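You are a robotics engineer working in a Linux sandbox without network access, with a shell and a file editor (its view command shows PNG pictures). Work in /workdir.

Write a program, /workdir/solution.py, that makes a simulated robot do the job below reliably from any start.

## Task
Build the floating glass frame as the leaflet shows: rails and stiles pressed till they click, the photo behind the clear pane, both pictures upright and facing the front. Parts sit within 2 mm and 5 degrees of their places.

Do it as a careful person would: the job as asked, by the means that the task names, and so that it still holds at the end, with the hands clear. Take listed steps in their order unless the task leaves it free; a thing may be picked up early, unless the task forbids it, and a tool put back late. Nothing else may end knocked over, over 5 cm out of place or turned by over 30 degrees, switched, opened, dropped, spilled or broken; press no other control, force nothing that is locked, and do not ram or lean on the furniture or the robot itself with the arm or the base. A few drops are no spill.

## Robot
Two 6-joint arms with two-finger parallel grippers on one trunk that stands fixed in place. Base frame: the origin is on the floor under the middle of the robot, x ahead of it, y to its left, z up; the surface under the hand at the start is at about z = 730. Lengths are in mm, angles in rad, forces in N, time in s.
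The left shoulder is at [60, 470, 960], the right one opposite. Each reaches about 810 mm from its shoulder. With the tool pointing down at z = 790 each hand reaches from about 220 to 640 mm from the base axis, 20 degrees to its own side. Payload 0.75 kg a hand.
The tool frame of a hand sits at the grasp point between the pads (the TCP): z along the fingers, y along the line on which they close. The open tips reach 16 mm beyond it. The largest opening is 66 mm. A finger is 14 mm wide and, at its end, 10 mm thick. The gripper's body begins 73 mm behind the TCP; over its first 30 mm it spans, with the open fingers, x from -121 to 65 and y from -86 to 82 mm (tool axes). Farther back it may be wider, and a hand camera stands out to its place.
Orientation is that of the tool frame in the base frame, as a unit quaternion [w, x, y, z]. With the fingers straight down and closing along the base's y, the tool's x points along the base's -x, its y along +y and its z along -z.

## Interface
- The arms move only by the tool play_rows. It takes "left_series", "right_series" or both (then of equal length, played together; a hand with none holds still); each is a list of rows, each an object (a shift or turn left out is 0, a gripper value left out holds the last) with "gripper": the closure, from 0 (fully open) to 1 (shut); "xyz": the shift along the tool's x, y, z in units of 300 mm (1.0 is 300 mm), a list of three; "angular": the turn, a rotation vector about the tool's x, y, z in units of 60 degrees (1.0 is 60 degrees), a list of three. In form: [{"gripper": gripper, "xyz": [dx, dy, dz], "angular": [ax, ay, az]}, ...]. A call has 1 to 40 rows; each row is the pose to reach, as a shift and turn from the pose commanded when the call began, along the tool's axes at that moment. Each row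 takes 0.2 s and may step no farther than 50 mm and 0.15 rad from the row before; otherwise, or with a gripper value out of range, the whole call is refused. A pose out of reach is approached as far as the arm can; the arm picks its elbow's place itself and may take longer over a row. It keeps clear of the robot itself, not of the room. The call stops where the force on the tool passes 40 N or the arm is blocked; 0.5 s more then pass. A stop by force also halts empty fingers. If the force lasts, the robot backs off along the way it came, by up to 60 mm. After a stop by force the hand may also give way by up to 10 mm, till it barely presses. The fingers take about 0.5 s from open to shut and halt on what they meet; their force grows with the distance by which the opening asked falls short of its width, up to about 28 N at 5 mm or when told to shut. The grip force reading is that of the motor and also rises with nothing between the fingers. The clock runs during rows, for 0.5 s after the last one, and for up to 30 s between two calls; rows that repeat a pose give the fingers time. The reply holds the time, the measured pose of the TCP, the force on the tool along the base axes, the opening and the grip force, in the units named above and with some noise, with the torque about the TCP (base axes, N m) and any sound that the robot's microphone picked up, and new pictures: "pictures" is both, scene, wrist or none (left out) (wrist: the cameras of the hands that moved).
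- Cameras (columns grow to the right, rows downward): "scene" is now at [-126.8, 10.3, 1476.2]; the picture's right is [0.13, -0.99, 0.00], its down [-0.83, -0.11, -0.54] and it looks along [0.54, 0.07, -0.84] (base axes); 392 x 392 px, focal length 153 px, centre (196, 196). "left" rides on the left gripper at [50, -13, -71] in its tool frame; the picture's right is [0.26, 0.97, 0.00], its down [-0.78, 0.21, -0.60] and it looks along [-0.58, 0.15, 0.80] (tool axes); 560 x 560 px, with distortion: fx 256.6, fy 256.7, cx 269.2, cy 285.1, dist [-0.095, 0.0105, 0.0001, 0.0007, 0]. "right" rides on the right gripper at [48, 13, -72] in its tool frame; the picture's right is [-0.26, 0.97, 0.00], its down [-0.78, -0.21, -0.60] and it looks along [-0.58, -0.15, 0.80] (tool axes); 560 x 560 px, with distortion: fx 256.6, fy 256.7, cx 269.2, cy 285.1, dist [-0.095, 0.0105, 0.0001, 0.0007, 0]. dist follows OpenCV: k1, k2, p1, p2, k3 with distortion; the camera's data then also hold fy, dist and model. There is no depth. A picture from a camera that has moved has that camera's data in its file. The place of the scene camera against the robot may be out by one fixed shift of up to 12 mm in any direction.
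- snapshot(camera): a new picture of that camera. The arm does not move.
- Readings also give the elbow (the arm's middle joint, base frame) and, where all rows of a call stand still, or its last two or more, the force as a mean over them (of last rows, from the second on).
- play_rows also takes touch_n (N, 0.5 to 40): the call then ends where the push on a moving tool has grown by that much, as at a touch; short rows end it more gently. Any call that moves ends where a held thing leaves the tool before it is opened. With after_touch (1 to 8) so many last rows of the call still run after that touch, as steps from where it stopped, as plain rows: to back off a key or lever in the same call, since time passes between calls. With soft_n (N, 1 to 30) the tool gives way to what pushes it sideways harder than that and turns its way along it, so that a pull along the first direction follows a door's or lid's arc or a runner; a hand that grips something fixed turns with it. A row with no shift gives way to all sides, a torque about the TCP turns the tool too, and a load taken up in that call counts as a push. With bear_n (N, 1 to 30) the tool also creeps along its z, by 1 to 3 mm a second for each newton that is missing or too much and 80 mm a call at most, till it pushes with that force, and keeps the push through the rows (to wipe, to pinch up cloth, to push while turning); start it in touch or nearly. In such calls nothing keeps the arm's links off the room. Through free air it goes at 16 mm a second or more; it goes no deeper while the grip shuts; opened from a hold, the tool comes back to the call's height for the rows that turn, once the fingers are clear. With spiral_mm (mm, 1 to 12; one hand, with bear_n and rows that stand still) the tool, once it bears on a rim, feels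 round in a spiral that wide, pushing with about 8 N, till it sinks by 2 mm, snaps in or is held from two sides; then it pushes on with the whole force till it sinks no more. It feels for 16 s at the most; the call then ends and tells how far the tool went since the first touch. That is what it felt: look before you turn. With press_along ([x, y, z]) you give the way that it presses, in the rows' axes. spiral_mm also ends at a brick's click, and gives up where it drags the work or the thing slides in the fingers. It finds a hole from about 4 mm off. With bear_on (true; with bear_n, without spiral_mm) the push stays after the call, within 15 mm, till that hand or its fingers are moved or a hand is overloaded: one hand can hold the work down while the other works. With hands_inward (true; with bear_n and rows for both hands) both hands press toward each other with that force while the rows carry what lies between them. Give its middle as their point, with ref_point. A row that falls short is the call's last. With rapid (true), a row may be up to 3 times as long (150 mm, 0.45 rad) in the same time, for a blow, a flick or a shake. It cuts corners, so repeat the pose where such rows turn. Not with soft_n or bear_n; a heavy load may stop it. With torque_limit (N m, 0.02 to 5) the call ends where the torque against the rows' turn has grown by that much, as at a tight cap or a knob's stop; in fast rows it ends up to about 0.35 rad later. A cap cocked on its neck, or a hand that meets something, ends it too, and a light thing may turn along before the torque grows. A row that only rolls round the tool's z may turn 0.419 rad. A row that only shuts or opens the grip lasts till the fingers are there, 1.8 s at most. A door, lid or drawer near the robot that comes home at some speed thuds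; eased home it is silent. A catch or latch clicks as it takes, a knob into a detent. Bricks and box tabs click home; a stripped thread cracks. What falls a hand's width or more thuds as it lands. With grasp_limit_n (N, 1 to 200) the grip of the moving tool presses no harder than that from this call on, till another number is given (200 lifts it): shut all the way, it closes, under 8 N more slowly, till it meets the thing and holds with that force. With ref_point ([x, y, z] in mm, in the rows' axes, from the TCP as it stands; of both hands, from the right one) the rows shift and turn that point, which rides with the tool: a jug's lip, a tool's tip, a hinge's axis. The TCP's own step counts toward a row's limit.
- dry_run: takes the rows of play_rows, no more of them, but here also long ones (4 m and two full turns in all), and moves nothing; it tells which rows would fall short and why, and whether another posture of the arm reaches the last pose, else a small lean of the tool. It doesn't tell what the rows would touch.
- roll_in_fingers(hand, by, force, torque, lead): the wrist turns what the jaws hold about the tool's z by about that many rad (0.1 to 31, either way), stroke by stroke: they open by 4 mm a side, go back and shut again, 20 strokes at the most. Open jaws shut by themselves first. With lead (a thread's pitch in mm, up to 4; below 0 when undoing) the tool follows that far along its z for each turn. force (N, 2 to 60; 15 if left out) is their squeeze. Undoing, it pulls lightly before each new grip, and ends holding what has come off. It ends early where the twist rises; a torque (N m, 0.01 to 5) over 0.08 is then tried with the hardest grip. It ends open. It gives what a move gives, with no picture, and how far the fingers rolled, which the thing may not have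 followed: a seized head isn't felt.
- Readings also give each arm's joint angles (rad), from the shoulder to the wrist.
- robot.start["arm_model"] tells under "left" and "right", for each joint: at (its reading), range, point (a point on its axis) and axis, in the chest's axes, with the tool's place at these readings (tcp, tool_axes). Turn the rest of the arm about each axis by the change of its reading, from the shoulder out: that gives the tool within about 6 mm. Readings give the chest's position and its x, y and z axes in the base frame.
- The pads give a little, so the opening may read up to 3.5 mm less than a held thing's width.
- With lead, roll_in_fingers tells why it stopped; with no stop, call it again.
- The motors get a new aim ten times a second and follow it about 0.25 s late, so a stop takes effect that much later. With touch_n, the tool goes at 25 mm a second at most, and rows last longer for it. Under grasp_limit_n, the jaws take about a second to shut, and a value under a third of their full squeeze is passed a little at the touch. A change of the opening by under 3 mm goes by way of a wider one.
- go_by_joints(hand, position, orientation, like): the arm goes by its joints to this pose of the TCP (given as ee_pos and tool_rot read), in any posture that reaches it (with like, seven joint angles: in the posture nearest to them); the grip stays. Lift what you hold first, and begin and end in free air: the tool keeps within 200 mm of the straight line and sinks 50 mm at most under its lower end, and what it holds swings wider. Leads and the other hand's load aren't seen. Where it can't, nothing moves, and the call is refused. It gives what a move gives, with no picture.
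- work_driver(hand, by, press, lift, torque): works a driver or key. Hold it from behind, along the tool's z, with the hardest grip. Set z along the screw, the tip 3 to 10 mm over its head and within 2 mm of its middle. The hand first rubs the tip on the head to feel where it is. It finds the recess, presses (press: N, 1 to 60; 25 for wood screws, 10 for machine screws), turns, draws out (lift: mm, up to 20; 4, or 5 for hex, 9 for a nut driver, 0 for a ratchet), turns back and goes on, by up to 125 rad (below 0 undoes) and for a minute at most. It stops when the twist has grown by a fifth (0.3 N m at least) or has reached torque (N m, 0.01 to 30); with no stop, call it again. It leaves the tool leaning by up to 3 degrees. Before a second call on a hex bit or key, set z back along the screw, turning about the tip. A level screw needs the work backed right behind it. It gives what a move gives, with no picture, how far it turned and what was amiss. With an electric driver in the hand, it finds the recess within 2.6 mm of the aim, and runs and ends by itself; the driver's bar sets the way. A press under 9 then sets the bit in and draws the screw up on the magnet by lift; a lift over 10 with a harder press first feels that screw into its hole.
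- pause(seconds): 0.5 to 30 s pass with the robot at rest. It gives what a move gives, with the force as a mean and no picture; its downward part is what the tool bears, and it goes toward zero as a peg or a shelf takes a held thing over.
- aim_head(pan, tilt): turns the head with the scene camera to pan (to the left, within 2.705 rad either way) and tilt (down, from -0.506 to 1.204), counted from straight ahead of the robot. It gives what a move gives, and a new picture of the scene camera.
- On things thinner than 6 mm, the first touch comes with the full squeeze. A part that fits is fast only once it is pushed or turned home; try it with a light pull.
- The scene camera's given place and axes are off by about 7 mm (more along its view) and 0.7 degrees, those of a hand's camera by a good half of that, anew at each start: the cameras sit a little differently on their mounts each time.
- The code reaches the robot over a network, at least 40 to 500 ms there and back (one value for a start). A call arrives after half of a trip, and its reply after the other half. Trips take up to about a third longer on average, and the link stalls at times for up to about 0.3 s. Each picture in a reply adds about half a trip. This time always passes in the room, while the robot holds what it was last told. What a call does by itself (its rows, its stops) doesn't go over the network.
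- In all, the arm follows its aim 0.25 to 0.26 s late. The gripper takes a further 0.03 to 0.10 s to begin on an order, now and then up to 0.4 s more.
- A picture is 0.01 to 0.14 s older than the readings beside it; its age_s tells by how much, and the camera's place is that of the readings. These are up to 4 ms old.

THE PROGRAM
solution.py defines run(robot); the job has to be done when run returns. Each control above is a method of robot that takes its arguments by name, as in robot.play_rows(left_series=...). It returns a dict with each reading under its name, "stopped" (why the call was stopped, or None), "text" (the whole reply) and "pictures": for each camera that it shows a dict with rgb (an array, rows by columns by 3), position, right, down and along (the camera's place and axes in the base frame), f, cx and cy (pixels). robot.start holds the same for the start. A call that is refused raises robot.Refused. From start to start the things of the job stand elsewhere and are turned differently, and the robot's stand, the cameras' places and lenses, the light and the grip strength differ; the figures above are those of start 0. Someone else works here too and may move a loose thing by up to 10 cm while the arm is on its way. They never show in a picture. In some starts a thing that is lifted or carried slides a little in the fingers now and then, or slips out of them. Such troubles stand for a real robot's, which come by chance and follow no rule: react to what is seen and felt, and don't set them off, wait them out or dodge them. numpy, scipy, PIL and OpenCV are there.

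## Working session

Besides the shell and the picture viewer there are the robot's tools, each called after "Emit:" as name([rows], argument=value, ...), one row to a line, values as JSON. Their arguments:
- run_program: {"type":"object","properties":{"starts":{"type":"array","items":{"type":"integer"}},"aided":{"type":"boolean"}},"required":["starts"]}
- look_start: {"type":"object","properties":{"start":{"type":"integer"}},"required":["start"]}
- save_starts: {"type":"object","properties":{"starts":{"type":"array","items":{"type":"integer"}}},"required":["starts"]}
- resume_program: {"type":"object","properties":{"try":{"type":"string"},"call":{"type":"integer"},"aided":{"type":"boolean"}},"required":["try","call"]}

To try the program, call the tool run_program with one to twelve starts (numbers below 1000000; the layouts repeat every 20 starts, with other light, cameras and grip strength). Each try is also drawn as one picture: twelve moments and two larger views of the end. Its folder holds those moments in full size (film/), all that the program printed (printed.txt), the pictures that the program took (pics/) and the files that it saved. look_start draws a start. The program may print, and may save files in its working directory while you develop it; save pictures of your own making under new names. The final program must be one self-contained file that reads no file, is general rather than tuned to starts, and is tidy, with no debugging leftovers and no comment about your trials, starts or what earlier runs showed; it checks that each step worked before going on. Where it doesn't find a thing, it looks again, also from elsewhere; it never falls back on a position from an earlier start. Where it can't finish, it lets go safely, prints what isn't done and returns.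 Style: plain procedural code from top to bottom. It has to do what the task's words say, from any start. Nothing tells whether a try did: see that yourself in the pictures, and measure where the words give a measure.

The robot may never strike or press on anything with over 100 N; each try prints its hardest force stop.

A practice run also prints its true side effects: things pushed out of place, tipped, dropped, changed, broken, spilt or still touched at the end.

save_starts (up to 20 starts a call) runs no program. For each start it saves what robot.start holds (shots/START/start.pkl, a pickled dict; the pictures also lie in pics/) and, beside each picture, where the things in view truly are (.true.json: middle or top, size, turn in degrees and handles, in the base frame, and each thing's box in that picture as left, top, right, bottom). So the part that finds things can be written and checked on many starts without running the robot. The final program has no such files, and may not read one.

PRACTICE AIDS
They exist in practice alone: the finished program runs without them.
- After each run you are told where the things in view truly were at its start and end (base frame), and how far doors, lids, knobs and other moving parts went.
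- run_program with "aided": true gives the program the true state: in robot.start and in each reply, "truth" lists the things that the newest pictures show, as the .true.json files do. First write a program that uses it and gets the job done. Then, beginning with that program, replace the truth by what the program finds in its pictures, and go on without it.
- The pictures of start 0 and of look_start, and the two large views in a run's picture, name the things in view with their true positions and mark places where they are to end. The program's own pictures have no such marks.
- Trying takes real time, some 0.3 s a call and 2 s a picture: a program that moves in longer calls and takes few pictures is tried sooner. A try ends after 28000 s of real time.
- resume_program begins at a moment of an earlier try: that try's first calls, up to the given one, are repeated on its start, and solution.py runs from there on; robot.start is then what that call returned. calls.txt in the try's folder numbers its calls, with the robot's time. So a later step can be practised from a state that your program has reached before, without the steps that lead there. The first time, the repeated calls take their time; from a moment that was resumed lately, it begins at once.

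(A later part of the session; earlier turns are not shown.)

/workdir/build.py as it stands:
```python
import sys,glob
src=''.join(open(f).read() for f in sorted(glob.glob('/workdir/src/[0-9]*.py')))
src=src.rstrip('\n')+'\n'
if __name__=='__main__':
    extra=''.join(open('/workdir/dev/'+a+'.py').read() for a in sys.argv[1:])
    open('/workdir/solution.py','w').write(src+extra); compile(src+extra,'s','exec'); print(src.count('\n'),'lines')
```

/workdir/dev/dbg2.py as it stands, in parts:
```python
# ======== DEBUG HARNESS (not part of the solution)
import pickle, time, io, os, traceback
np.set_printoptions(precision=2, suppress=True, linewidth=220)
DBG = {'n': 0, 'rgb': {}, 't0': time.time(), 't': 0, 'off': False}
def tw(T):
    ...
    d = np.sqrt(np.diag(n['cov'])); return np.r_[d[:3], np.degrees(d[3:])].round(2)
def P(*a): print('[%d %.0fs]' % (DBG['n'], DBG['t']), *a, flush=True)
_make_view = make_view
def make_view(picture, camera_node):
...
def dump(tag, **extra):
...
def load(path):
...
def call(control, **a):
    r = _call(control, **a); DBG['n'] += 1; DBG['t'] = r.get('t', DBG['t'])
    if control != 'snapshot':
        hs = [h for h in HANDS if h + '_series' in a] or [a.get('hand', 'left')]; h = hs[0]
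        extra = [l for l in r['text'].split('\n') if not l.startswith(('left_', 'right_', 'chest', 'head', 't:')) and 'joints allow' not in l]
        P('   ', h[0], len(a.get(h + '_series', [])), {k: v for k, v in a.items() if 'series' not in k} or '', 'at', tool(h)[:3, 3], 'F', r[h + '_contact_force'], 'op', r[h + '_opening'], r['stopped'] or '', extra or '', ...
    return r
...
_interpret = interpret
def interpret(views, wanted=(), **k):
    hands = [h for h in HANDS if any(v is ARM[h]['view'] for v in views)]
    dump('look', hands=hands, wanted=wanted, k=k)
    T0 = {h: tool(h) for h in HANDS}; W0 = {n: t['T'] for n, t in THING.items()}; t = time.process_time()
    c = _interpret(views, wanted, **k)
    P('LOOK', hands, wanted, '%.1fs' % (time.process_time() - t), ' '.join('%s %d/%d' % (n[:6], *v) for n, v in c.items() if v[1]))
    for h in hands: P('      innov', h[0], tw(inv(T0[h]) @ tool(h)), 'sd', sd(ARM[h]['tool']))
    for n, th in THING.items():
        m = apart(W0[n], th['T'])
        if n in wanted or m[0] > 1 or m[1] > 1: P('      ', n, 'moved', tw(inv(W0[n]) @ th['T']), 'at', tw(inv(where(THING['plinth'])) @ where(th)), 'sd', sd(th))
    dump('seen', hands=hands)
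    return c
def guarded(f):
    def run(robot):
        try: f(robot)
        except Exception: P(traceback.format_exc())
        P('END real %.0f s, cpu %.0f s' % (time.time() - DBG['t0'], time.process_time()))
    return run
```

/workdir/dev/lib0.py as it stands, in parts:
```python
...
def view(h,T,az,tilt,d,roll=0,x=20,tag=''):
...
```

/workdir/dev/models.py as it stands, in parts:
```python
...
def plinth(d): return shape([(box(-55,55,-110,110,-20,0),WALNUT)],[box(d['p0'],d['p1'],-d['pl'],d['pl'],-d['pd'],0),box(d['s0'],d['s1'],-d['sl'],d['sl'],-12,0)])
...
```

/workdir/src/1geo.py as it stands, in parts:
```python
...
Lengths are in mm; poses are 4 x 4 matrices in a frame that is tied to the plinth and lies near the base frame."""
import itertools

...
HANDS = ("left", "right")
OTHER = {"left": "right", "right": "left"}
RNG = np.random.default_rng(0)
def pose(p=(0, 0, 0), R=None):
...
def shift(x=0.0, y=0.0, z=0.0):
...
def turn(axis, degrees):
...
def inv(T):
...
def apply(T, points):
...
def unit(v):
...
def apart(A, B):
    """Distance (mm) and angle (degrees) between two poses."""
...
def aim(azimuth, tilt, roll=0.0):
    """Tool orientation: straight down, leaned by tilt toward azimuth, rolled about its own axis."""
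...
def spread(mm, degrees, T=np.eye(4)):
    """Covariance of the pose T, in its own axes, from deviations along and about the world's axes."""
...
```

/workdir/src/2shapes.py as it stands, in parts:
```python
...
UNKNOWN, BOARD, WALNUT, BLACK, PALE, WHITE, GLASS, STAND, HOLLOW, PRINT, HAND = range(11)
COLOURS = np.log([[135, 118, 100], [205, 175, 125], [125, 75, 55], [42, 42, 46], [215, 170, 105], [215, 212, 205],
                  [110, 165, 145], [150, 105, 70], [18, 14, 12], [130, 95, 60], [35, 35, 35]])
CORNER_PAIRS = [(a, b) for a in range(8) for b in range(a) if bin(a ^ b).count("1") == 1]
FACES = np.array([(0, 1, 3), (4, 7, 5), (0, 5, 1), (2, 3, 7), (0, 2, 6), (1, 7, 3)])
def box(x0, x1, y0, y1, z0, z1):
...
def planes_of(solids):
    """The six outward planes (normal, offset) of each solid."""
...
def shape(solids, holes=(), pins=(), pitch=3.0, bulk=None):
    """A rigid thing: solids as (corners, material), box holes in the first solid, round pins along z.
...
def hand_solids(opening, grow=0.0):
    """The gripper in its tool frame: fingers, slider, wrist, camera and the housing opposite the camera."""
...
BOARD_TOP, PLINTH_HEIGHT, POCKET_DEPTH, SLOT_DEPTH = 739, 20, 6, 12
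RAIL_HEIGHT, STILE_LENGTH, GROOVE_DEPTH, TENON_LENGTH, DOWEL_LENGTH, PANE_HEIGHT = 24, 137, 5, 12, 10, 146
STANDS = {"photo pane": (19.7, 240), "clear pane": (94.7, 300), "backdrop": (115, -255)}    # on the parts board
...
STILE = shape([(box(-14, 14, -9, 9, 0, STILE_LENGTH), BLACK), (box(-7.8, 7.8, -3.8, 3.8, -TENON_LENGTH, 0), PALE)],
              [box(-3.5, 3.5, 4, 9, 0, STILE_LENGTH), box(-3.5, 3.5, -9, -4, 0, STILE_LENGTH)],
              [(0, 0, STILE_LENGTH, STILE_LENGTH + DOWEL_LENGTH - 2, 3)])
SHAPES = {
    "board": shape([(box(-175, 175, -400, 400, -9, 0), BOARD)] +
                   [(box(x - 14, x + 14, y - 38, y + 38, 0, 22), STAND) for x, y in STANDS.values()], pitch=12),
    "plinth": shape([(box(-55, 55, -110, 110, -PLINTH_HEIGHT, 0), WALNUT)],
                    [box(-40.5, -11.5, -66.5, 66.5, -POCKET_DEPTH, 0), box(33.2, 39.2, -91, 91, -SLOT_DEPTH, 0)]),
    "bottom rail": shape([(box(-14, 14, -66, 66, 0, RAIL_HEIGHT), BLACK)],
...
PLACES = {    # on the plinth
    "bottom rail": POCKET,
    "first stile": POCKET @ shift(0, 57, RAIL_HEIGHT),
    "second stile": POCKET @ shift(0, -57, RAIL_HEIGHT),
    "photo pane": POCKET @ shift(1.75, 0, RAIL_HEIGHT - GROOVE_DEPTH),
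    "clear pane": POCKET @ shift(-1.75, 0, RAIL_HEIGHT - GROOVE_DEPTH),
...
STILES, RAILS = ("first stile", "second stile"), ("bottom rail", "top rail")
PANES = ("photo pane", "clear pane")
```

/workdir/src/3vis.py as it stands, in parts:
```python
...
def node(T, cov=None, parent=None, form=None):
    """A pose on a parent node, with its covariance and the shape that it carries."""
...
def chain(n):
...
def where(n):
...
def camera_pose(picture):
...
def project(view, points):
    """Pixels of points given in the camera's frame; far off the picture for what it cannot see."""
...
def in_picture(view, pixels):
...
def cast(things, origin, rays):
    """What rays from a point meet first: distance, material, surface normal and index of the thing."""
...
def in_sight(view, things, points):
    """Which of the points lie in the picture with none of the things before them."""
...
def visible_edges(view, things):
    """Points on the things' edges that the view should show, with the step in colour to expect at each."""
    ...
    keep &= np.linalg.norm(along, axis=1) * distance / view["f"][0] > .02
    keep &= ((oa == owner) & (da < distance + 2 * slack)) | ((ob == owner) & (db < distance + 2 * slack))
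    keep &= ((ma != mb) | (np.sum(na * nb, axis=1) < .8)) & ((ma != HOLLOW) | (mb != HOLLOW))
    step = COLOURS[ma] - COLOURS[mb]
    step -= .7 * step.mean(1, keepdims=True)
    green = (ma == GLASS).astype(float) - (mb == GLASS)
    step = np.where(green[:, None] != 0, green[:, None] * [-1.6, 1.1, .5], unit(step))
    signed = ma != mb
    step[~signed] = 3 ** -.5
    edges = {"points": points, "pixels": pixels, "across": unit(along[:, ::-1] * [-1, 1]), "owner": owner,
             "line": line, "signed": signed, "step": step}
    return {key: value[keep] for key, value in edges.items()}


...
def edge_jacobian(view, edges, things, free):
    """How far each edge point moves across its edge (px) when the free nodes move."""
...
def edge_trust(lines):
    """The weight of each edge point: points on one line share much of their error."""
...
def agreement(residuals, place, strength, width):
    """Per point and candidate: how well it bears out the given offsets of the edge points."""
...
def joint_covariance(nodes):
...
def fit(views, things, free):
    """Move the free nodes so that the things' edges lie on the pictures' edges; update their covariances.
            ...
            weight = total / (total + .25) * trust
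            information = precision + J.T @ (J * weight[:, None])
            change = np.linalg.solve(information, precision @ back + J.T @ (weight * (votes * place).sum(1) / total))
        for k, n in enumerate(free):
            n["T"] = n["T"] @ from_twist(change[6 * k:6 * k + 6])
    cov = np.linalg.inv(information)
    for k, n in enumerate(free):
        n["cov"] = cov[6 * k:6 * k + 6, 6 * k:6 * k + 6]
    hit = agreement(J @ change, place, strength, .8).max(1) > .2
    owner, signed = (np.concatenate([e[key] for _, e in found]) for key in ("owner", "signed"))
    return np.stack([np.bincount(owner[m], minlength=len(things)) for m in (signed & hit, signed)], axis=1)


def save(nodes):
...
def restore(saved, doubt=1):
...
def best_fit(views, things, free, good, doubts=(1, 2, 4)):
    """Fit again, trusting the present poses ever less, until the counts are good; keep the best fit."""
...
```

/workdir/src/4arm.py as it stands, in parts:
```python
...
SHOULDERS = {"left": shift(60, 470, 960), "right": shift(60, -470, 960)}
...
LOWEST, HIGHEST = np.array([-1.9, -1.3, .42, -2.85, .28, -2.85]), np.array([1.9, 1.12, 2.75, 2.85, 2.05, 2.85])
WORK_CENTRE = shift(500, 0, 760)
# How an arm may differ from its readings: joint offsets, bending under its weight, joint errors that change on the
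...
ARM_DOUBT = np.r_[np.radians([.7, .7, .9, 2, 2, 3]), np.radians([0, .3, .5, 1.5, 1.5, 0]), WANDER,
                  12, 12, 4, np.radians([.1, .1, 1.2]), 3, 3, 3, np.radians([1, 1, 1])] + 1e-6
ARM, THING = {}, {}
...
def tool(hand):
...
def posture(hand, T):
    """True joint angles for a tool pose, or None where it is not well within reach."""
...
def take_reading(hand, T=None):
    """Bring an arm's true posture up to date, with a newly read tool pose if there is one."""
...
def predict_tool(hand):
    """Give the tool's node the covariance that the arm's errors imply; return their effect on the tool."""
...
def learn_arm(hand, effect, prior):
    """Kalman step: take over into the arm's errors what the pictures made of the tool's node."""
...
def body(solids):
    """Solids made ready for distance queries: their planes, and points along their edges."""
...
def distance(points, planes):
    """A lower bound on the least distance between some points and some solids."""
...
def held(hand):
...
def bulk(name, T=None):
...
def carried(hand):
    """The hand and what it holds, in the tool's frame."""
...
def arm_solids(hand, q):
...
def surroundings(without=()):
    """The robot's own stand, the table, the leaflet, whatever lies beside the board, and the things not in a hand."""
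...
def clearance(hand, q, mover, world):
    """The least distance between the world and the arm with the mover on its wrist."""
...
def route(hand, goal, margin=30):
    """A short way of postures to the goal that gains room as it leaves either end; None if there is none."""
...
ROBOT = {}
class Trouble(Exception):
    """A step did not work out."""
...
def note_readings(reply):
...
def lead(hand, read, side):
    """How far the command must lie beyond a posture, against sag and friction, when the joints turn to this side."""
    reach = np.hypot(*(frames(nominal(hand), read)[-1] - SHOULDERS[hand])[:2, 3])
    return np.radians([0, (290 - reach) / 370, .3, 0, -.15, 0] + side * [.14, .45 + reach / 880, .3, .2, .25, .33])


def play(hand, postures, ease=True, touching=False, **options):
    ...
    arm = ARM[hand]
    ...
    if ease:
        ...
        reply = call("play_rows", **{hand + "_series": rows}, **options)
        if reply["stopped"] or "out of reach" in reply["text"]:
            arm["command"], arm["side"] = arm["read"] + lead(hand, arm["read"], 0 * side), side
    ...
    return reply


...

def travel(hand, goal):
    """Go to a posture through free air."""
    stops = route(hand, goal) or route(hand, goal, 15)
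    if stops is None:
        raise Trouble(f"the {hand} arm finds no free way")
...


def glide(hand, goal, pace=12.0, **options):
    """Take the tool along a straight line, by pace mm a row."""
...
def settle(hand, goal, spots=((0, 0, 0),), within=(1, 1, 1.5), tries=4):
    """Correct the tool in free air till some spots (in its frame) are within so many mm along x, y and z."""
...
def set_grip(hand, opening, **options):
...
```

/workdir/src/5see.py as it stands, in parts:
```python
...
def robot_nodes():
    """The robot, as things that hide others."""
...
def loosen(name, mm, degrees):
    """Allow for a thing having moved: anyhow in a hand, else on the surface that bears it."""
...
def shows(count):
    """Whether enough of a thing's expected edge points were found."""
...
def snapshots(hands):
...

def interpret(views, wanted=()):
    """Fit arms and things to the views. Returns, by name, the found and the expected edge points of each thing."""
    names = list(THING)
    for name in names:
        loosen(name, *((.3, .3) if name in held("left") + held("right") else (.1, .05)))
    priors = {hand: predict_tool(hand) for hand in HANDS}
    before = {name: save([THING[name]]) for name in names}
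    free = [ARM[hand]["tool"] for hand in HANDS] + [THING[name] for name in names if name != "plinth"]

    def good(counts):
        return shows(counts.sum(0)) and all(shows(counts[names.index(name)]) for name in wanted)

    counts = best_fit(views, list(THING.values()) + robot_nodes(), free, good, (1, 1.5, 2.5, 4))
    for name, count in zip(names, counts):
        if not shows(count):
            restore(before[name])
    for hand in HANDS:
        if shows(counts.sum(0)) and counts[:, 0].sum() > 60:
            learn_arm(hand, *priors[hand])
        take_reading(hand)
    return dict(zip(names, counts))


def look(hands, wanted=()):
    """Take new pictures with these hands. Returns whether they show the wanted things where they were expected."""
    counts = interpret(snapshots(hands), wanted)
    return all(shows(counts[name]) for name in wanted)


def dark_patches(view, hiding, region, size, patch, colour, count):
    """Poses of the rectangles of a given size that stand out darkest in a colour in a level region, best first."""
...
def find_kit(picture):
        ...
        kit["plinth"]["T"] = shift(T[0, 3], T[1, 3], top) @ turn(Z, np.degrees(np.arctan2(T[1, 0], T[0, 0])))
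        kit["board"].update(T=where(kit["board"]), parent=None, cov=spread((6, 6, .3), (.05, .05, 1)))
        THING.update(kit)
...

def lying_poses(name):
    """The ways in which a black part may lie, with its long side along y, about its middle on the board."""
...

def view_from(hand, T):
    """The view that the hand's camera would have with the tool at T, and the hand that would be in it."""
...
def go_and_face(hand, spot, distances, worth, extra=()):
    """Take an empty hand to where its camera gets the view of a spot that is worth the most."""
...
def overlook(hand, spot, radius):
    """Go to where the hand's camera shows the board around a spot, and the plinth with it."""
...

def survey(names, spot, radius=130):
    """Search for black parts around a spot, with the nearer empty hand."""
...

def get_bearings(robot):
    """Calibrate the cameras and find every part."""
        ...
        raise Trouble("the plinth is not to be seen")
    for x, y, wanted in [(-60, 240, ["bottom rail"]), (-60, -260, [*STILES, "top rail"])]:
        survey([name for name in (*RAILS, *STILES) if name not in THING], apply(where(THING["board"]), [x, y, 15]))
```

View /workdir/pics/a.png

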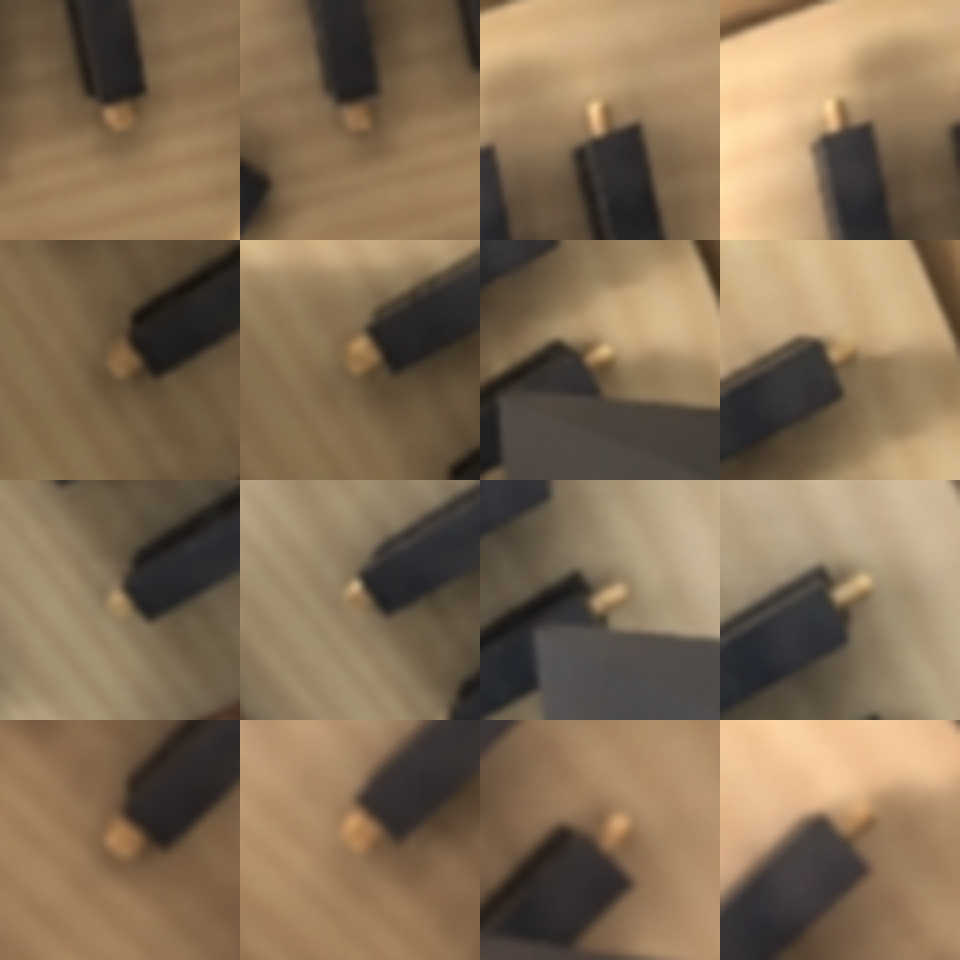

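```bash
cd /workdir && cat > dev/c3.py <<'EOF'
exec(open('dev/off.py').read()); exec(open('dev/dbg2.py').read()); DBG['off']=True
import glob
def end_match(view, part, others):
    camera, score = where(view["node"]), []
    grid = np.mgrid[-15:16, -15:16].reshape(2, -1).T
    for end in apply(where(part), [[0, 0, -6], [0, 0, STILE_LENGTH + 5]]):
        points = end + grid @ camera[:3, :2].T
        material = cast([part] + others, camera[:3, 3], unit(points - camera[:3, 3]))[1].reshape(31, 31)
        plain = cv2.erode(np.isin(material, (PALE, BOARD, UNKNOWN)).astype(np.uint8), np.ones((5, 5))).ravel() > 0
        pixels = project(view, apply(inv(camera), points)).astype(np.float32)
        plain &= in_picture(view, pixels)
        pale = cv2.GaussianBlur((material == PALE).astype(float), (0, 0), 1).ravel()[plain]
        if pale.sum() < 8: score.append(0); continue
        colour = np.log(cv2.remap(view["image"], pixels[None], None, cv2.INTER_LINEAR)[0][plain])
        known = np.c_[colour, grid[plain], np.ones(len(pale))]
        score.append(1 - np.var(known @ np.linalg.lstsq(known, pale, rcond=None)[0] - pale) / np.var(pale))
    return np.array(score)
FLIP=shift(z=STILE_LENGTH)@turn(Y,180)
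for f in sorted(glob.glob('runs/00[78]_start*/seen_*.pkl')):
    d=load(f); h=d['hands'][0]; v=ARM[h]['view']
    if h=='left': continue
    for n in STILES+RAILS: THING.pop(n,None)
    Pl=where(THING['plinth']); others=list(THING.values())+robot_nodes()
    for x,y,yaw in [(-107,-182,2),(-115,-236,-3)]:
        T=Pl@shift(x,y,-6)@turn(Z,yaw)@turn(Y,-90)@shift(z=-STILE_LENGTH/2)
        part=node(T,spread((4,4,.4),(.3,.3,2),T),form=STILE); c=fit([v],[part]+others,[part])[0]
        T=part['T']
        print(f[5:15],c,tw(inv(Pl)@T)[:3],end_match(v,part,others),end_match(v,node(T@FLIP,form=STILE),others))
EOF
python dev/c3.py
```

```text
007_start0 [137 196] [ -41.09 -179.53   -6.12] [0.84 0.66] [0.67 0.18]
007_start0 [142 201] [ -49.45 -240.09   -6.08] [0.82 0.7 ] [0.62 0.31]
007_start2 [103 137] [ -40.13 -180.16   -6.4 ] [0.93 0.67] [0.65 0.23]
007_start2 [ 77 165] [ -48.23 -239.64   -6.09] [0.85 0.67] [0.61 0.26]
007_start4 [125 180] [ -43.6  -180.39   -5.52] [0.7 0. ] [0.86 0.  ]
007_start4 [171 227] [ -52.18 -240.56   -5.42] [0.71 0.7 ] [0.7 0. ]
007_start8 [117 172] [ -43.3  -180.67   -5.66] [0.79 0.67] [0.62 0.  ]
007_start8 [146 199] [ -51.95 -240.48   -5.48] [0.79 0.58] [0.72 0.  ]
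008_start0 [153 211] [ -41.24 -179.69   -6.12] [0.83 0.68] [0.67 0.18]
008_start0 [144 203] [ -49.45 -240.33   -6.08] [0.83 0.7 ] [0.6  0.28]
008_start8 [ 99 143] [ -41.41 -180.02   -6.14] [0.91 0.  ] [0.3 0. ]
008_start8 [146 204] [ -50.12 -240.35   -5.88] [0.85 0.6 ] [0.65 0.  ]
```

```bash
cd /workdir && python - <<'EOF'
import re
def sub(path, old, new, count=1):
    s=open(path).read(); assert s.count(old)>=1, (path, old); open(path,'w').write(s.replace(old,new,count))
# faint edges do not count as missing
sub('src/3vis.py','''    step[~signed] = 3 ** -.5
    edges = {"points": points, "pixels": pixels, "across": unit(along[:, ::-1] * [-1, 1]), "owner": owner,
             "line": line, "signed": signed, "step": step}''','''    step[~signed] = 3 ** -.5
    edges = {"points": points, "pixels": pixels, "across": unit(along[:, ::-1] * [-1, 1]), "owner": owner,
             "line": line, "signed": signed, "plain": signed & ~FAINT[ma, mb] & ~FAINT[mb, ma], "step": step}''')
sub('src/3vis.py','''    hit = agreement(J @ change, place, strength, .8).max(1) > .2
    owner, signed = (np.concatenate([e[key] for _, e in found]) for key in ("owner", "signed"))
    return np.stack([np.bincount(owner[m], minlength=len(things)) for m in (signed & hit, signed)], axis=1)''',
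'''    owner, signed, plain = (np.concatenate([e[key] for _, e in found]) for key in ("owner", "signed", "plain"))
    hit = signed & (agreement(J @ change, place, strength, .8).max(1) > .2)
    return np.stack([np.bincount(owner[m], minlength=len(things)) for m in (hit, hit | plain)], axis=1)''')
sub('src/2shapes.py','''CORNER_PAIRS =''','''FAINT = np.zeros((len(COLOURS),) * 2, bool)    # pairs of materials whose common edge often does not show
FAINT[[BLACK, PALE, PALE, WHITE, GLASS], [HOLLOW, BOARD, UNKNOWN, UNKNOWN, UNKNOWN]] = True
CORNER_PAIRS =''')
sub('src/4arm.py','[.14, .45 + reach / 880, .3, .2, .25, .33]','[.1, .35 + reach / 880, .21, .13, .1, .16]')
sub('src/4arm.py','''def travel(hand, goal):
    """Go to a posture through free air."""
    stops = route(hand, goal) or route(hand, goal, 15)
    if stops is None:''','''def make_way(hand, postures):
    """Take the other arm aside if it is empty and near where this one is to go."""
    other = OTHER[hand]
    coming = body([solid for q in postures for solid in arm_solids(hand, q)])
    if not held(other) and clearance(other, ARM[other]["q"], body(carried(other)), coming) < 45:
        travel(other, RESTING[other])


def travel(hand, goal):
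    """Go to a posture through free air."""
    stops = route(hand, goal)
    if stops is None and goal is not RESTING[hand] and not held(OTHER[hand]):
        travel(OTHER[hand], RESTING[OTHER[hand]])
    stops = stops or route(hand, goal) or route(hand, goal, 12)
    if stops is None:''')
sub('src/4arm.py','''WORK_CENTRE =''','''RESTING = {"left": np.array([-.15, -.45, 1.9, 0, 1.5, 0]), "right": np.array([.15, -.45, 1.9, 0, 1.5, 0])}
WORK_CENTRE =''')
sub('src/4arm.py','''if reply["stopped"] or "out of reach" in reply["text"]:''','''if reply["stopped"] or "out of reach" in reply["text"] or "bear_n" in options:''')
s=open('src/5see.py').read()
a=s.index('def interpret'); b=s.index('def look(')
s=s[:a]+'''def interpret(views, wanted=()):
    """Fit arms and things to the views. Returns, by name, the found and the expected edge points of each thing."""
    names = list(THING)
    for name in names:
        if name in held("left") + held("right"):
            loosen(name, .3, .3)
        elif THING[name]["parent"] is not THING["plinth"]:
            loosen(name, *((.02, .01) if name == "plinth" else (.3, .15)))
    priors = {hand: predict_tool(hand) for hand in HANDS}
    before = {name: save([THING[name]]) for name in names}
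    free = [ARM[hand]["tool"] for hand in HANDS] + list(THING.values())

    def good(counts):
        return shows(counts.sum(0)) and all(shows(counts[names.index(name)]) for name in wanted)

    counts = best_fit(views, list(THING.values()) + robot_nodes(), free, good, (1, 1.5, 2.5, 4))
    for name, count in zip(names, counts):
        near = min(apart(where(view["node"]), where(THING[name]))[0] for view in views) < 380
        if not (shows(count) and (near or name in [*wanted, "board"])):
            restore(before[name])
    for hand in HANDS:
        if shows(counts.sum(0)) and counts[:, 0].sum() > 60:
            learn_arm(hand, *priors[hand])
        take_reading(hand)
    return dict(zip(names, counts))


'''+s[b:]
s=s.replace('''        kit["board"].update(''','''        kit["plinth"]["cov"] = spread(.05, .02)
        kit["board"].update(''')
a=s.index('def lying_poses'); b=s.index('def view_from')
s=s[:a]+'''def black_patches(view, count):
    """Where a view shows what may be rails or stiles lying on the board, other than those that are known."""
    region = where(THING["board"]) @ shift(z=14)
    patches = dark_patches(view, list(THING.values()) + robot_nodes(), region, (400, 850), (30, 134), (1, .5, -.5), count)
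    known = planes_of([s for name in THING if name != "board" for s in bulk(name)]).transpose(1, 0, 2)
    return [T for T in patches if distance(T[None, :3, 3], known) > 12]


def end_match(view, stile, others):
    """How well the colours around a stile's two ends agree with its tenon and dowel, from 0 to 2."""
    camera, score = where(view["node"]), 0
    grid = np.mgrid[-15:16, -15:16].reshape(2, -1).T
    for end in apply(where(stile), [[0, 0, -6], [0, 0, STILE_LENGTH + 5]]):
        points = end + grid @ camera[:3, :2].T
        pixels = project(view, apply(inv(camera), points)).astype(np.float32)
        material = cast([stile] + others, camera[:3, 3], unit(points - camera[:3, 3]))[1].reshape(31, 31)
        light = cv2.erode(np.isin(material, (PALE, BOARD, UNKNOWN)).astype(np.uint8), np.ones((5, 5)))
        used = (light.ravel() > 0) & in_picture(view, pixels)
        pale = cv2.GaussianBlur((material == PALE).astype(float), (0, 0), 1).ravel()[used]
        if pale.sum() > 8:
            colour = np.log(cv2.remap(view["image"], pixels[None], None, cv2.INTER_LINEAR)[0][used])
            terms = np.c_[colour, grid[used], np.ones(len(pale))]
            score += 1 - np.var(terms @ np.linalg.lstsq(terms, pale, rcond=None)[0] - pale) / np.var(pale)
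    return score


def identify(view, patch):
    """Which black part lies at a patch: its node, or None where the view does not tell for sure."""
    others = list(THING.values()) + robot_nodes()
    ends = apply(patch, box(-14, 14, -72, 72, 0, 10))
    if in_sight(view, others, ends).sum() < 7 or apart(where(view["node"]), patch)[0] > 400:
        return None
    guesses = []
    for form, lie in LYING:
        T = patch @ shift(z=-14) @ lie
        part = node(T, spread((6, 6, .4), (.3, .3, 4), T), form=form)
        found, expected = fit([view], [part] + others, [part])[0]
        guesses.append((found - 3 * (expected - found), part))
    score, part = max(guesses, key=lambda guess: guess[0])
    if part["shape"] is STILE:
        flipped = node(part["T"] @ shift(z=STILE_LENGTH) @ turn(Y, 180), part["cov"], form=STILE)
        matches = [end_match(view, stile, others) for stile in (part, flipped)]
        if max(matches) < 1.1 or abs(matches[0] - matches[1]) < .3:
            return None
        part = (part, flipped)[int(np.argmax(matches))]
    return part if score > 40 else None


'''+s[b:]
a=s.index('def survey'); b=s.index('def get_bearings')
s=s[:a]+'''def search_board():
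    """Find the rails and stiles that are not known, looking closely at one dark patch after the other."""
    hands = [hand for hand in HANDS if not held(hand)]
    hints = black_patches(make_view(*scene_picture()), 5)
    for attempt in range(14):
        if all(name in THING for name in RAILS + STILES):
            return
        board = where(THING["board"])
        spot = hints.pop(0)[:3, 3] if hints else apply(board, [RNG.uniform(-110, 20), (250, -250, 0)[attempt % 3], 14])
        hand = min(hands, key=lambda h: np.linalg.norm(SHOULDERS[h][:3, 3] - spot))
        overlook(hand, spot, 100)
        view, = snapshots([hand])
        interpret([view])
        for patch in black_patches(view, 5):
            part = identify(view, patch)
            wanting = [name for name in RAILS + STILES if part and name not in THING and SHAPES[name] is part["shape"]]
            hints = [T for T in hints if apart(T, patch)[0] > 30]
            if wanting:
                THING[wanting[0]] = part
            elif np.linalg.norm(patch[:3, 3] - spot) > 30 or attempt % 2:
                hints.append(patch)
    raise Trouble("not all rails and stiles are to be found")


def scene_picture():
    picture = call("snapshot", camera="scene")["pictures"]["scene"]
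    return picture, node(camera_pose(picture))


'''+s[b:]
a=s.index('    for x, y, wanted in')
s=s[:a]+'    search_board()\n'
open('src/5see.py','w').write(s)
sub('src/2shapes.py','''PANES = ("photo pane", "clear pane")
''','''PANES = ("photo pane", "clear pane")
LYING = [(SHAPES[name], np.eye(4)) for name in RAILS]    # how black parts lie, lengthwise along y about their middle
LYING.append((STILE, shift(z=14) @ turn(Z, 90) @ turn(Y, -90) @ shift(z=-STILE_LENGTH / 2)))
''')
EOF
cat > src/6act.py <<'EOF'


# ---------------------------------------------------------------- choosing grips

PAD = shift(4, 0, 10)    # where the fingers touch, in the tool's frame
SPARE = 18               # how much wider than a part the fingers open around it
# How far above its place a part first meets its seat, and where the fingers must let go of it.
ENTRY = {"bottom rail": POCKET_DEPTH, "top rail": DOWEL_LENGTH, "backdrop": SLOT_DEPTH,
         **dict.fromkeys(STILES, TENON_LENGTH), **dict.fromkeys(PANES, STILE_LENGTH + GROOVE_DEPTH)}
RELEASE = {"clear pane": 14}


def grips(name):
    """The ways to hold a part: what speaks against each, the tool's pose in the part's frame, and the width held."""
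    if name in STILES:
        ways = [(abs(z - 28) / 25 + abs(tilt - 60) / 30, shift(z=z) @ aim(azimuth, tilt), 28 if azimuth % 180 else 18)
                for z in (24, 34, 50, 70, 100) for tilt in (55, 65, 75, 90) for azimuth in (0, 90, 180, 270)]
    elif name in RAILS:
        ways = [(abs(y) / 12 + tilt / 40, shift(0, y, 10 if name == "top rail" else 17) @ aim(azimuth, tilt), 28)
                for y in (0, -10, 10, -25, 25, -45, 45) for tilt in (0, 15, 30, 40, 48) for azimuth in (90, -90)]
    else:
        thick, half, top = SHAPES[name]["bulk"][0][7] * [2, 1, 1]
        depth = 5 if name == "clear pane" else 12
        ways = [(abs(y) / 25 + tilt / 60, shift(0, y, top - depth) @ aim(azimuth, tilt), thick)
                for y in np.linspace(-.8, .8, 9) * half for tilt in range(0, 76, 15) for azimuth in (90, -90)]
        if name == "backdrop":
            ways += [(3.5, shift(0, -side * (half - depth), z) @ aim(90 * side, tilt), thick)
                     for z in (110, 150, 190) for tilt in (60, 75, 90) for side in (1, -1)]
    return [(cost, G @ turn(Z, roll) @ inv(PAD), width) for cost, G, width in ways for roll in (0, 180)]


def goals(name):
    """The poses in which a part is in its place."""
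    place = where(THING["plinth"]) @ PLACES[name]
    return [place] if name in ("photo pane", "backdrop") else [place, place @ turn(Z, 180)]


def scene_with(name, T):
    """The obstacles for a hand at a part that stands at T."""
    return body(surroundings([name] + ["photo pane"] * (name == "clear pane" and T[2, 3] > 770)) + bulk(name, T))


@functools.lru_cache(maxsize=None)
def hand_bodies(opening):
    solids = hand_solids(opening)
    return body(solids[:6]), body(solids[6:])


def awkwardness(hand, T, grip, world, lift):
    """What speaks against a grip on a part that stands at T and is moved up or down by lift; inf if it cannot be."""
    _, G, width = grip
    postures = []
    for at in (T @ G, T @ G @ shift(z=-35), shift(z=lift) @ T @ G):
        postures.append(posture(hand, at))
        if postures[-1] is None:
            return np.inf
    fingers, palm = hand_bodies(width + SPARE)
    room = min(min(4 * clearance(hand, q, fingers, world), clearance(hand, q, palm, world)) for q in postures[:2])
    reach = min(np.min(postures - LOWEST), np.min(HIGHEST - postures))
    return np.inf if room < 5 else max(20 - room, 0) / 8 + max(.35 - reach, 0) * 7


def fitting(hand, name, grip, world):
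    """The awkwardness of fitting a part with a grip, and the goal that suits the grip best."""
    release = RELEASE.get(name, 0)
    return min(((awkwardness(hand, shift(z=release) @ goal, grip, world, ENTRY[name] + 25 - release), goal)
                for goal in goals(name)), key=lambda option: option[0])


def seat_scene(name):
    return scene_with(name, shift(z=RELEASE.get(name, 0)) @ goals(name)[0])


def plan(name):
    """The hand and the grip to take a part with, and where to lay it down for another grip if that is needed."""
    T, ways = where(THING[name]), [(hand, grip) for hand in HANDS for grip in grips(name)]
    here, there = scene_with(name, T), seat_scene(name)
    taking = np.array([awkwardness(hand, T, grip, here, 35) for hand, grip in ways])
    placing = np.array([grip[0] + fitting(hand, name, grip, there)[0] for hand, grip in ways])
    best = int(np.argmin(taking + placing))
    options = [(taking[best] + placing[best], *ways[best], None)]
    if options[0][0] > placing.min() + 4 and name in RAILS + STILES:
        first = [k for k in np.argsort(taking + [.5 * grip[0] for _, grip in ways])[:12] if taking[k] < np.inf]
        second = [k for k in np.argsort(placing)[:12] if placing[k] < np.inf]
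        for stop in itertools.islice(free_spots(name), 120):
            world = scene_with(name, stop)
            leaving, k = min(((taking[k] + .5 * ways[k][1][0] + awkwardness(ways[k][0], stop, ways[k][1], world, 35), k)
                              for k in first), default=(np.inf, 0))
            if leaving < np.inf:
                retaking = min((placing[j] + awkwardness(ways[j][0], stop, ways[j][1], world, 35) for j in second),
                               default=np.inf)
                options.append((2 + .3 * leaving + retaking, *ways[k], stop))
    cost, hand, grip, stop = min(options, key=lambda option: option[0])
    if cost == np.inf:
        raise Trouble(f"no grip on the {name} leads to its place")
    return hand, grip, stop


def free_spots(name):
    """Random poses in which a part would lie free on the board, on the face that it lies on."""
    board, T = where(THING["board"]), where(THING[name])
    middle = bulk(name)[0].mean(0) * [1, 1, 0]
    others = body([s for other in THING if other not in (name, "board") for s in bulk(other)] + bulk("board")[1:])[0]
    for _ in range(3000):
        spot = apply(board, [RNG.uniform(-150, 50), RNG.uniform(-330, 330), 0]) * [1, 1, 0]
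        stop = pose(spot) @ turn(Z, RNG.uniform(-180, 180)) @ pose(-middle) @ T
        points = body(bulk(name, stop))[1]
        if (np.abs(apply(inv(board), points)[:, :2]) < [172, 390]).all() and distance(points, others) > 20:
            yield stop


# ---------------------------------------------------------------- taking and leaving parts


def attach(name, parent, mm, degrees):
    """Let a part ride on another node from now on, or on none."""
    thing = THING[name]
    T = where(thing)
    thing.update(T=T if parent is None else inv(where(parent)) @ T, parent=parent, cov=spread(mm, degrees, T))


def tool_for(name, T):
    """The tool's pose that puts a held part at T."""
    return T @ inv(THING[name]["T"])


def reachable(hand, T):
    q = posture(hand, T)
    if q is None:
        raise Trouble(f"the {hand} arm does not reach")
    return q


def pick(hand, name, grip):
    """Take a part and lift it clear."""
    _, G, width = grip
    set_grip(hand, width + SPARE)
    postures = [reachable(hand, where(THING[name]) @ G @ shift(z=-back)) for back in (35, 0)]
    make_way(hand, postures)
    travel(hand, postures[0])
    loosen(name, 2, 1)
    if not look([hand], [name]):
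        raise Trouble(f"the {name} is not where it was")
    settle(hand, where(THING[name]) @ G @ shift(z=-25), within=(2, 1.5, 4), tries=2)
    glide(hand, where(THING[name]) @ G, 7)
    look([hand], [name])
    settle(hand, where(THING[name]) @ G, within=(1.5, 1, 1.5))
    set_grip(hand, 0)
    if abs(ARM[hand]["opening"] + 1.5 - width) > 3.5:
        raise Trouble(f"the fingers missed the {name}")
    attach(name, ARM[hand]["tool"], 1.5, 2)
    glide(hand, shift(z=35) @ tool(hand), 7)
    if not look([hand], [name]):
        raise Trouble(f"the {name} is not in the fingers")


def let_go(hand, name, parent):
    """Open the fingers and draw them back from a part."""
    attach(name, parent, 1, 1)
    set_grip(hand, ARM[hand]["opening"] + SPARE)
    glide(hand, tool(hand) @ shift(z=-35), 8)


def put_down(hand, name, stop):
    postures = [reachable(hand, tool_for(name, shift(z=height) @ stop)) for height in (30, 0)]
    make_way(hand, postures)
    travel(hand, postures[0])
    look([hand], [name])
    glide(hand, tool_for(name, shift(z=6) @ stop), 8)
    settle(hand, tool_for(name, shift(z=3) @ stop), within=(4, 4, 2))
    glide(hand, tool_for(name, shift(z=-1) @ stop), 2, touching=True)
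    let_go(hand, name, None)
    THING[name].update(T=stop, cov=spread((4, 4, .4), (.3, .3, 2), stop))
    look([hand], [name])


def fetch(name):
    """Get a part into a hand, in a grip that suits its place. Returns the hand."""
    for _ in range(4):
        hand, grip, stop = plan(name)
        pick(hand, name, grip)
        if stop is None:
            return hand
        put_down(hand, name, stop)
    raise Trouble(f"the {name} does not get into a suitable grip")


# ---------------------------------------------------------------- fitting parts


def watch(hand, name, keep_off=()):
    """Take an empty hand to where its camera tells best how a part stands to the plinth."""
    part = node(where(THING[name]), spread(2, 1.5), form=SHAPES[name])
    seats = [thing for other, thing in THING.items() if other != name and THING["plinth"] in chain(thing)]
    hiding = [THING[other] for other in STANDS if other != name] + robot_nodes()[2 - HANDS.index(hand):][:1]
    corners = SHAPES[name]["bulk"][0]
    levers = np.concatenate([np.tile(np.eye(3), (8, 1, 1)), np.cross(corners[:, None], np.eye(3))], axis=2)

    def worth(view, own_hand):
        things, free = [part] + seats + hiding + [own_hand], [part, own_hand["parent"]]
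        edges = visible_edges(view, things)
        edges = {key: value[edges["plain"] & (edges["owner"] <= len(seats))] for key, value in edges.items()}
        J = edge_jacobian(view, edges, things, free)
        cov = np.linalg.inv(np.linalg.inv(joint_covariance(free)) + J.T @ (J * edge_trust(edges["line"])[:, None]))
        return -np.log(np.einsum("cij,jk,cik->", levers, cov[:6, :6], levers)) / 2

    go_and_face(hand, part["T"][:3, 3], (40, 150), worth, keep_off)


def push(hand, force, way=-Z, rows=6, **options):
    """Bear on what is before the hand with a force, along a direction of the world."""
    along = (tool(hand)[:3, :3].T @ way).tolist()
    reply = call("play_rows", **{hand + "_series": [{"xyz": [0, 0, 0]}] * rows}, bear_n=force, press_along=along, **options)
    ARM[hand]["command"] = ARM[hand]["read"] + lead(hand, ARM[hand]["read"], np.zeros(6))
    return reply


def line_up(hand, name):
    """Carry a held part to just over its seat, watched by both cameras. Returns its goal."""
    grip = (0, inv(THING[name]["T"]), ARM[hand]["opening"])
    goal = min(goals(name), key=lambda T: posture(hand, tool_for(name, shift(z=ENTRY[name]) @ T)) is None)
    if len(goals(name)) > 1:
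        cost, better = fitting(hand, name, grip, seat_scene(name))
        goal = better if cost < np.inf else goal
    on_plinth = inv(where(THING["plinth"])) @ goal
    postures = [reachable(hand, tool_for(name, shift(z=height) @ goal))
                for height in (ENTRY[name] + 22, RELEASE.get(name, 0))]
    make_way(hand, postures)
    travel(hand, postures[0])
    watch(OTHER[hand], name, arm_solids(hand, postures[1]))
    loosen(name, 1, 1.5)
    feet = SHAPES[name]["bulk"][0][::2]
    for height in (12, 5, 4):
        if not look(HANDS, [name]):
            raise Trouble(f"the {name} is not in the fingers")
        goal = where(THING["plinth"]) @ on_plinth
        glide(hand, tool_for(name, shift(z=ENTRY[name] + height) @ goal), 5)
    return goal
EOF
sed -i 's/^import itertools$/import functools\nimport itertools/' src/1geo.py
python - <<'EOF'
s=open('/workdir/dev/dbg2.py').read()
s=s.replace("def guarded(f):",'''def checkpoint(label):
    if DBG['off']: return
    dump('state'); open('states.txt','a').write('%d %s %s\\n' % (DBG['n'], DBG.get('key'), label)); P('CHECKPOINT', label)
def resume(robot):
    import glob
    key = '%.1f/%.1f' % (robot.start.get('t', -1), robot.start.get('left_ee_pos', [0])[0])
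    for f in sorted(glob.glob('/workdir/runs/*/states.txt'))[::-1]:
        for l in open(f).read().splitlines()[::-1]:
            n, k, label = l.split(' ', 2)
            if k == key or (k.split('/')[0] == key.split('/')[0] and abs(float(k.split('/')[1]) - float(key.split('/')[1])) < 1):
                load(f[:-10] + 'state_%03d.pkl' % int(n)); ROBOT['robot'] = robot; P('RESUMED', f, label); return label
    assert robot.start['t'] < .5, key
    return None
def rel(name): return tw(inv(where(THING['plinth']) @ PLACES[name]) @ where(THING[name]))
_plan = plan
def plan(name):
    t = time.process_time(); r = _plan(name)
    P('PLAN', name, r[0], 'cost %.1f' % r[1][0], 'pad', (r[1][1] @ PAD)[:3, 3], 'dir', r[1][1][:3, 2], 'camx', r[1][1][:3, 0], 'stop', None if r[2] is None else tw(inv(where(THING['plinth'])) @ r[2]), '%.1fs' % (time.process_time() - t))
    return r
def guarded(f):''')
s=s.replace("DBG['t'] = r.get('t', DBG['t'])","DBG['t'] = r.get('t', DBG['t']); DBG['key'] = '%.1f/%.1f' % (r.get('t', -1), r.get('left_ee_pos', [0])[0])")
s=s.replace("def P(*a): print('[%d %.0fs]' % (DBG['n'], DBG['t']), *a, flush=True)","""LOGF = None
def P(*a):
    global LOGF
    if LOGF is None: LOGF = sys.stdout if DBG['off'] else open('log.txt', 'w')
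    print('[%d %.0fs]' % (DBG['n'], DBG['t']), *a, file=LOGF, flush=True)""").replace("import pickle,","import sys, pickle,")
s=s.replace("except Exception: P(traceback.format_exc())","except Exception: P(traceback.format_exc()); print(traceback.format_exc()[-500:])")
open('/workdir/dev/dbg2.py','w').write(s)
EOF
cat > dev/c4.py <<'EOF'
# planner on true layouts
exec(open('dev/off.py').read()); exec(open('dev/dbg2.py').read()); DBG['off']=True
def setup(s):
    st=pickle.load(open('shots/%d/start.pkl'%s,'rb'))
    THING.clear()
    for hand in HANDS:
        ARM[hand] = {"errors": np.zeros(30), "doubt": np.diag(ARM_DOUBT ** 2), "tool": node(np.eye(4)),"side": np.zeros(6), "open hand": shape([(s, HAND) for s in hand_solids(66, 1.5)])}
    note_readings(st)
    tr=json.load(open('shots/%d/pics/000_scene.true.json'%s))['things']
    Pc=[t for t in tr if 'plinth' in t['name']][0]['centre']; Pl=shift(Pc[0],Pc[1],759)
    THING['plinth']=node(Pl,spread(1,1),None,SHAPES['plinth']); THING['board']=node(Pl@shift(-50,0,-20),spread(1,1),None,SHAPES['board'])
    for n,(x,y) in STANDS.items(): THING[n]=node(shift(x,y,4)@turn(Y,-1.2),spread(1,1),THING['board'],SHAPES[n])
    for n,(x,y,yaw) in zip(STILES,[(-107,-182,2),(-115,-236,-3)]): THING[n]=node(Pl@shift(x,y,-6)@turn(Z,yaw)@turn(Y,-90)@shift(z=-STILE_LENGTH/2),spread(1,1),None,STILE)
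    for n in RAILS:
        t=[t for t in tr if n in t['name']]
        c,yaw=(t[0]['centre'],t[0]['yaw']) if t else ((Pc[0]-110,Pc[1]+(250 if n[0]=='b' else -320)),0)
        THING[n]=node(shift(c[0],c[1],739)@turn(Z,yaw-90),spread(1,1),None,SHAPES[n])
if __name__=='__main__':
  for s in map(int,sys.argv[1:]):
    setup(s); print('layout',s,where(THING['plinth'])[:2,3])
    for n in PLACES:
        for k in range(3):
            try: h,g,stop=plan(n)
            except Trouble as e: print(e); break
            if stop is None: break
            THING[n]['T']=stop
        THING[n].update(T=PLACES[n],parent=THING['plinth'])
EOF
python build.py && python dev/c4.py 0 2 4 8 14 2>&1 | cut -c8-200
```

```text
1280 lines
0 [475.  50.]
PLAN bottom rail left cost 4.5 pad [ 0. 45. 17.] dir [ 0.   -0.5  -0.87] camx [ 0.   -0.87  0.5 ] stop [-164.87  239.7   -20.     -0.     -0.   -173.07] 6.0s
PLAN bottom rail left cost 0.4 pad [ 0.  0. 17.] dir [ 0.   -0.26 -0.97] camx [ 0.   -0.97  0.26] stop None 1.5s
PLAN first stile right cost 1.2 pad [ 0.  0. 24.] dir [-1.  0.  0.] camx [-0.  0. -1.] stop [-172.6  -110.01   -6.    -83.25  -59.04  -83.25] 5.0s
PLAN first stile left cost 0.4 pad [ 0.  0. 34.] dir [-0.91  0.   -0.42] camx [ 0.42 -0.   -0.91] stop None 1.3s
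PLAN second stile right cost 0.3 pad [ 0.  0. 24.] dir [-0.91  0.   -0.42] camx [ 0.42 -0.   -0.91] stop None 1.7s
PLAN photo pane left cost 0.5 pad [  0.   0. 134.] dir [ 0.   -0.5  -0.87] camx [ 0.   -0.87  0.5 ] stop None 1.4s
ck (most recent call last):
"/workdir/dev/c4.py", line 23, in <module>
: h,g,stop=plan(n)
           ~~~~^^^
"<string>", line 84, in plan
"<string>", line 1119, in plan
"<string>", line 1082, in scene_with
or: can't multiply sequence by non-int of type 'numpy.bool'
```

```bash
cd /workdir && python - <<'EOF'
def sub(path, old, new, count=1):
    s=open(path).read(); assert s.count(old)>=1, (path, old); open(path,'w').write(s.replace(old,new,count))
sub('src/6act.py','''def scene_with(name, T):
    """The obstacles for a hand at a part that stands at T."""
    return body(surroundings([name] + ["photo pane"] * (name == "clear pane" and T[2, 3] > 770)) + bulk(name, T))''','''def scene_with(name, T, without=()):
    """The obstacles for a hand at a part that stands at T."""
    return body(surroundings([name, *without]) + bulk(name, T))''')
sub('src/6act.py','''goals(name)[0])


def plan''','''goals(name)[0], PANES if name in PANES else ())


def plan''')
EOF
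cat > dev/ed.py <<'EOF'
def sub(path, old, new, count=1):
    s=open(path).read(); assert s.count(old)>=1, (path, old); open(path,'w').write(s.replace(old,new,count))
def between(path, a, b, new):
    s=open(path).read(); i=s.index(a); j=s.index(b,i+1) if b else len(s); open(path,'w').write(s[:i]+new+s[j:])
EOF
python dev/c4.py 0 2 4 8 14 6 2>&1 | cut -c8-200 | sed 's/PLAN //; s/  */ /g'
```

```text
0 [475. 50.]
bottom rail left cost 4.5 pad [ 0. 45. 17.] dir [ 0. -0.5 -0.87] camx [ 0. -0.87 0.5 ] stop [-164.87 239.7 -20. -0. -0. -173.07] 5.5s
bottom rail left cost 0.4 pad [ 0. 0. 17.] dir [ 0. -0.26 -0.97] camx [ 0. -0.97 0.26] stop None 1.6s
first stile right cost 1.2 pad [ 0. 0. 24.] dir [-1. 0. 0.] camx [-0. 0. -1.] stop [-172.6 -110.01 -6. -83.25 -59.04 -83.25] 5.1s
first stile left cost 0.4 pad [ 0. 0. 34.] dir [-0.91 0. -0.42] camx [ 0.42 -0. -0.91] stop None 1.1s
second stile right cost 0.3 pad [ 0. 0. 24.] dir [-0.91 0. -0.42] camx [ 0.42 -0. -0.91] stop None 1.6s
photo pane left cost 0.5 pad [ 0. 0. 134.] dir [ 0. -0.5 -0.87] camx [ 0. -0.87 0.5 ] stop None 1.4s
clear pane left cost 0.5 pad [ 0. 0. 141.] dir [ 0. 0.5 -0.87] camx [-0. 0.87 0.5 ] stop None 1.9s
top rail right cost 2.1 pad [ 0. 25. 10.] dir [ 0. 0. -1.] camx [-0. 1. 0.] stop [-161.38 -29.21 -20. -0. -0. -148.73] 6.5s
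top rail left cost 0.4 pad [ 0. 0. 10.] dir [ 0. 0.26 -0.97] camx [-0. -0.97 -0.26] stop None 1.5s
backdrop right cost 2.4 pad [ 0. -36. 203.] dir [ 0. 0.87 -0.5 ] camx [-0. 0.5 0.87] stop None 1.5s
2 [475. 50.]
bottom rail left cost 4.8 pad [ 0. 45. 17.] dir [ 0. -0.64 -0.77] camx [-0. 0.77 -0.64] stop [-167.96 -16.05 -20. 0. 0. -18.46] 4.2s
bottom rail left cost 0.4 pad [ 0. 0. 17.] dir [ 0. -0.26 -0.97] camx [ 0. -0.97 0.26] stop None 1.5s
first stile right cost 1.2 pad [ 0. 0. 24.] dir [-1. 0. 0.] camx [-0. 0. -1.] stop [-140.02 -107.74 -6. -69.45 -69.17 -69.45] 4.8s
first stile left cost 0.3 pad [ 0. 0. 24.] dir [-0.91 0. -0.42] camx [ 0.42 -0. -0.91] stop None 1.1s
second stile right cost 0.3 pad [ 0. 0. 24.] dir [-0.91 0. -0.42] camx [ 0.42 -0. -0.91] stop None 1.4s
photo pane left cost 0.5 pad [ 0. 0. 134.] dir [ 0. -0.5 -0.87] camx [ 0. -0.87 0.5 ] stop None 0.9s
clear pane left cost 0.5 pad [ 0. 0. 141.] dir [ 0. 0.5 -0.87] camx [-0. 0.87 0.5 ] stop None 1.3s
top rail right cost 1.0 pad [ 0. 0. 10.] dir [ 0. 0.64 -0.77] camx [-0. -0.77 -0.64] stop None 1.0s
backdrop right cost 2.4 pad [ 0. -36. 203.] dir [ 0. 0.87 -0.5 ] camx [-0. 0.5 0.87] stop None 0.9s
ck (most recent call last):
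"/workdir/dev/c4.py", line 20, in <module>
up(s); print('layout',s,where(THING['plinth'])[:2,3])
~~^^^
"/workdir/dev/c4.py", line 10, in setup
[t for t in tr if 'plinth' in t['name']][0]['centre']; Pl=shift(Pc[0],Pc[1],759)
~~~~~~~~~~~~~~~~~~~~~~~~~~~~~~~~~~~~~~~~^^^
ror: list index out of range
```

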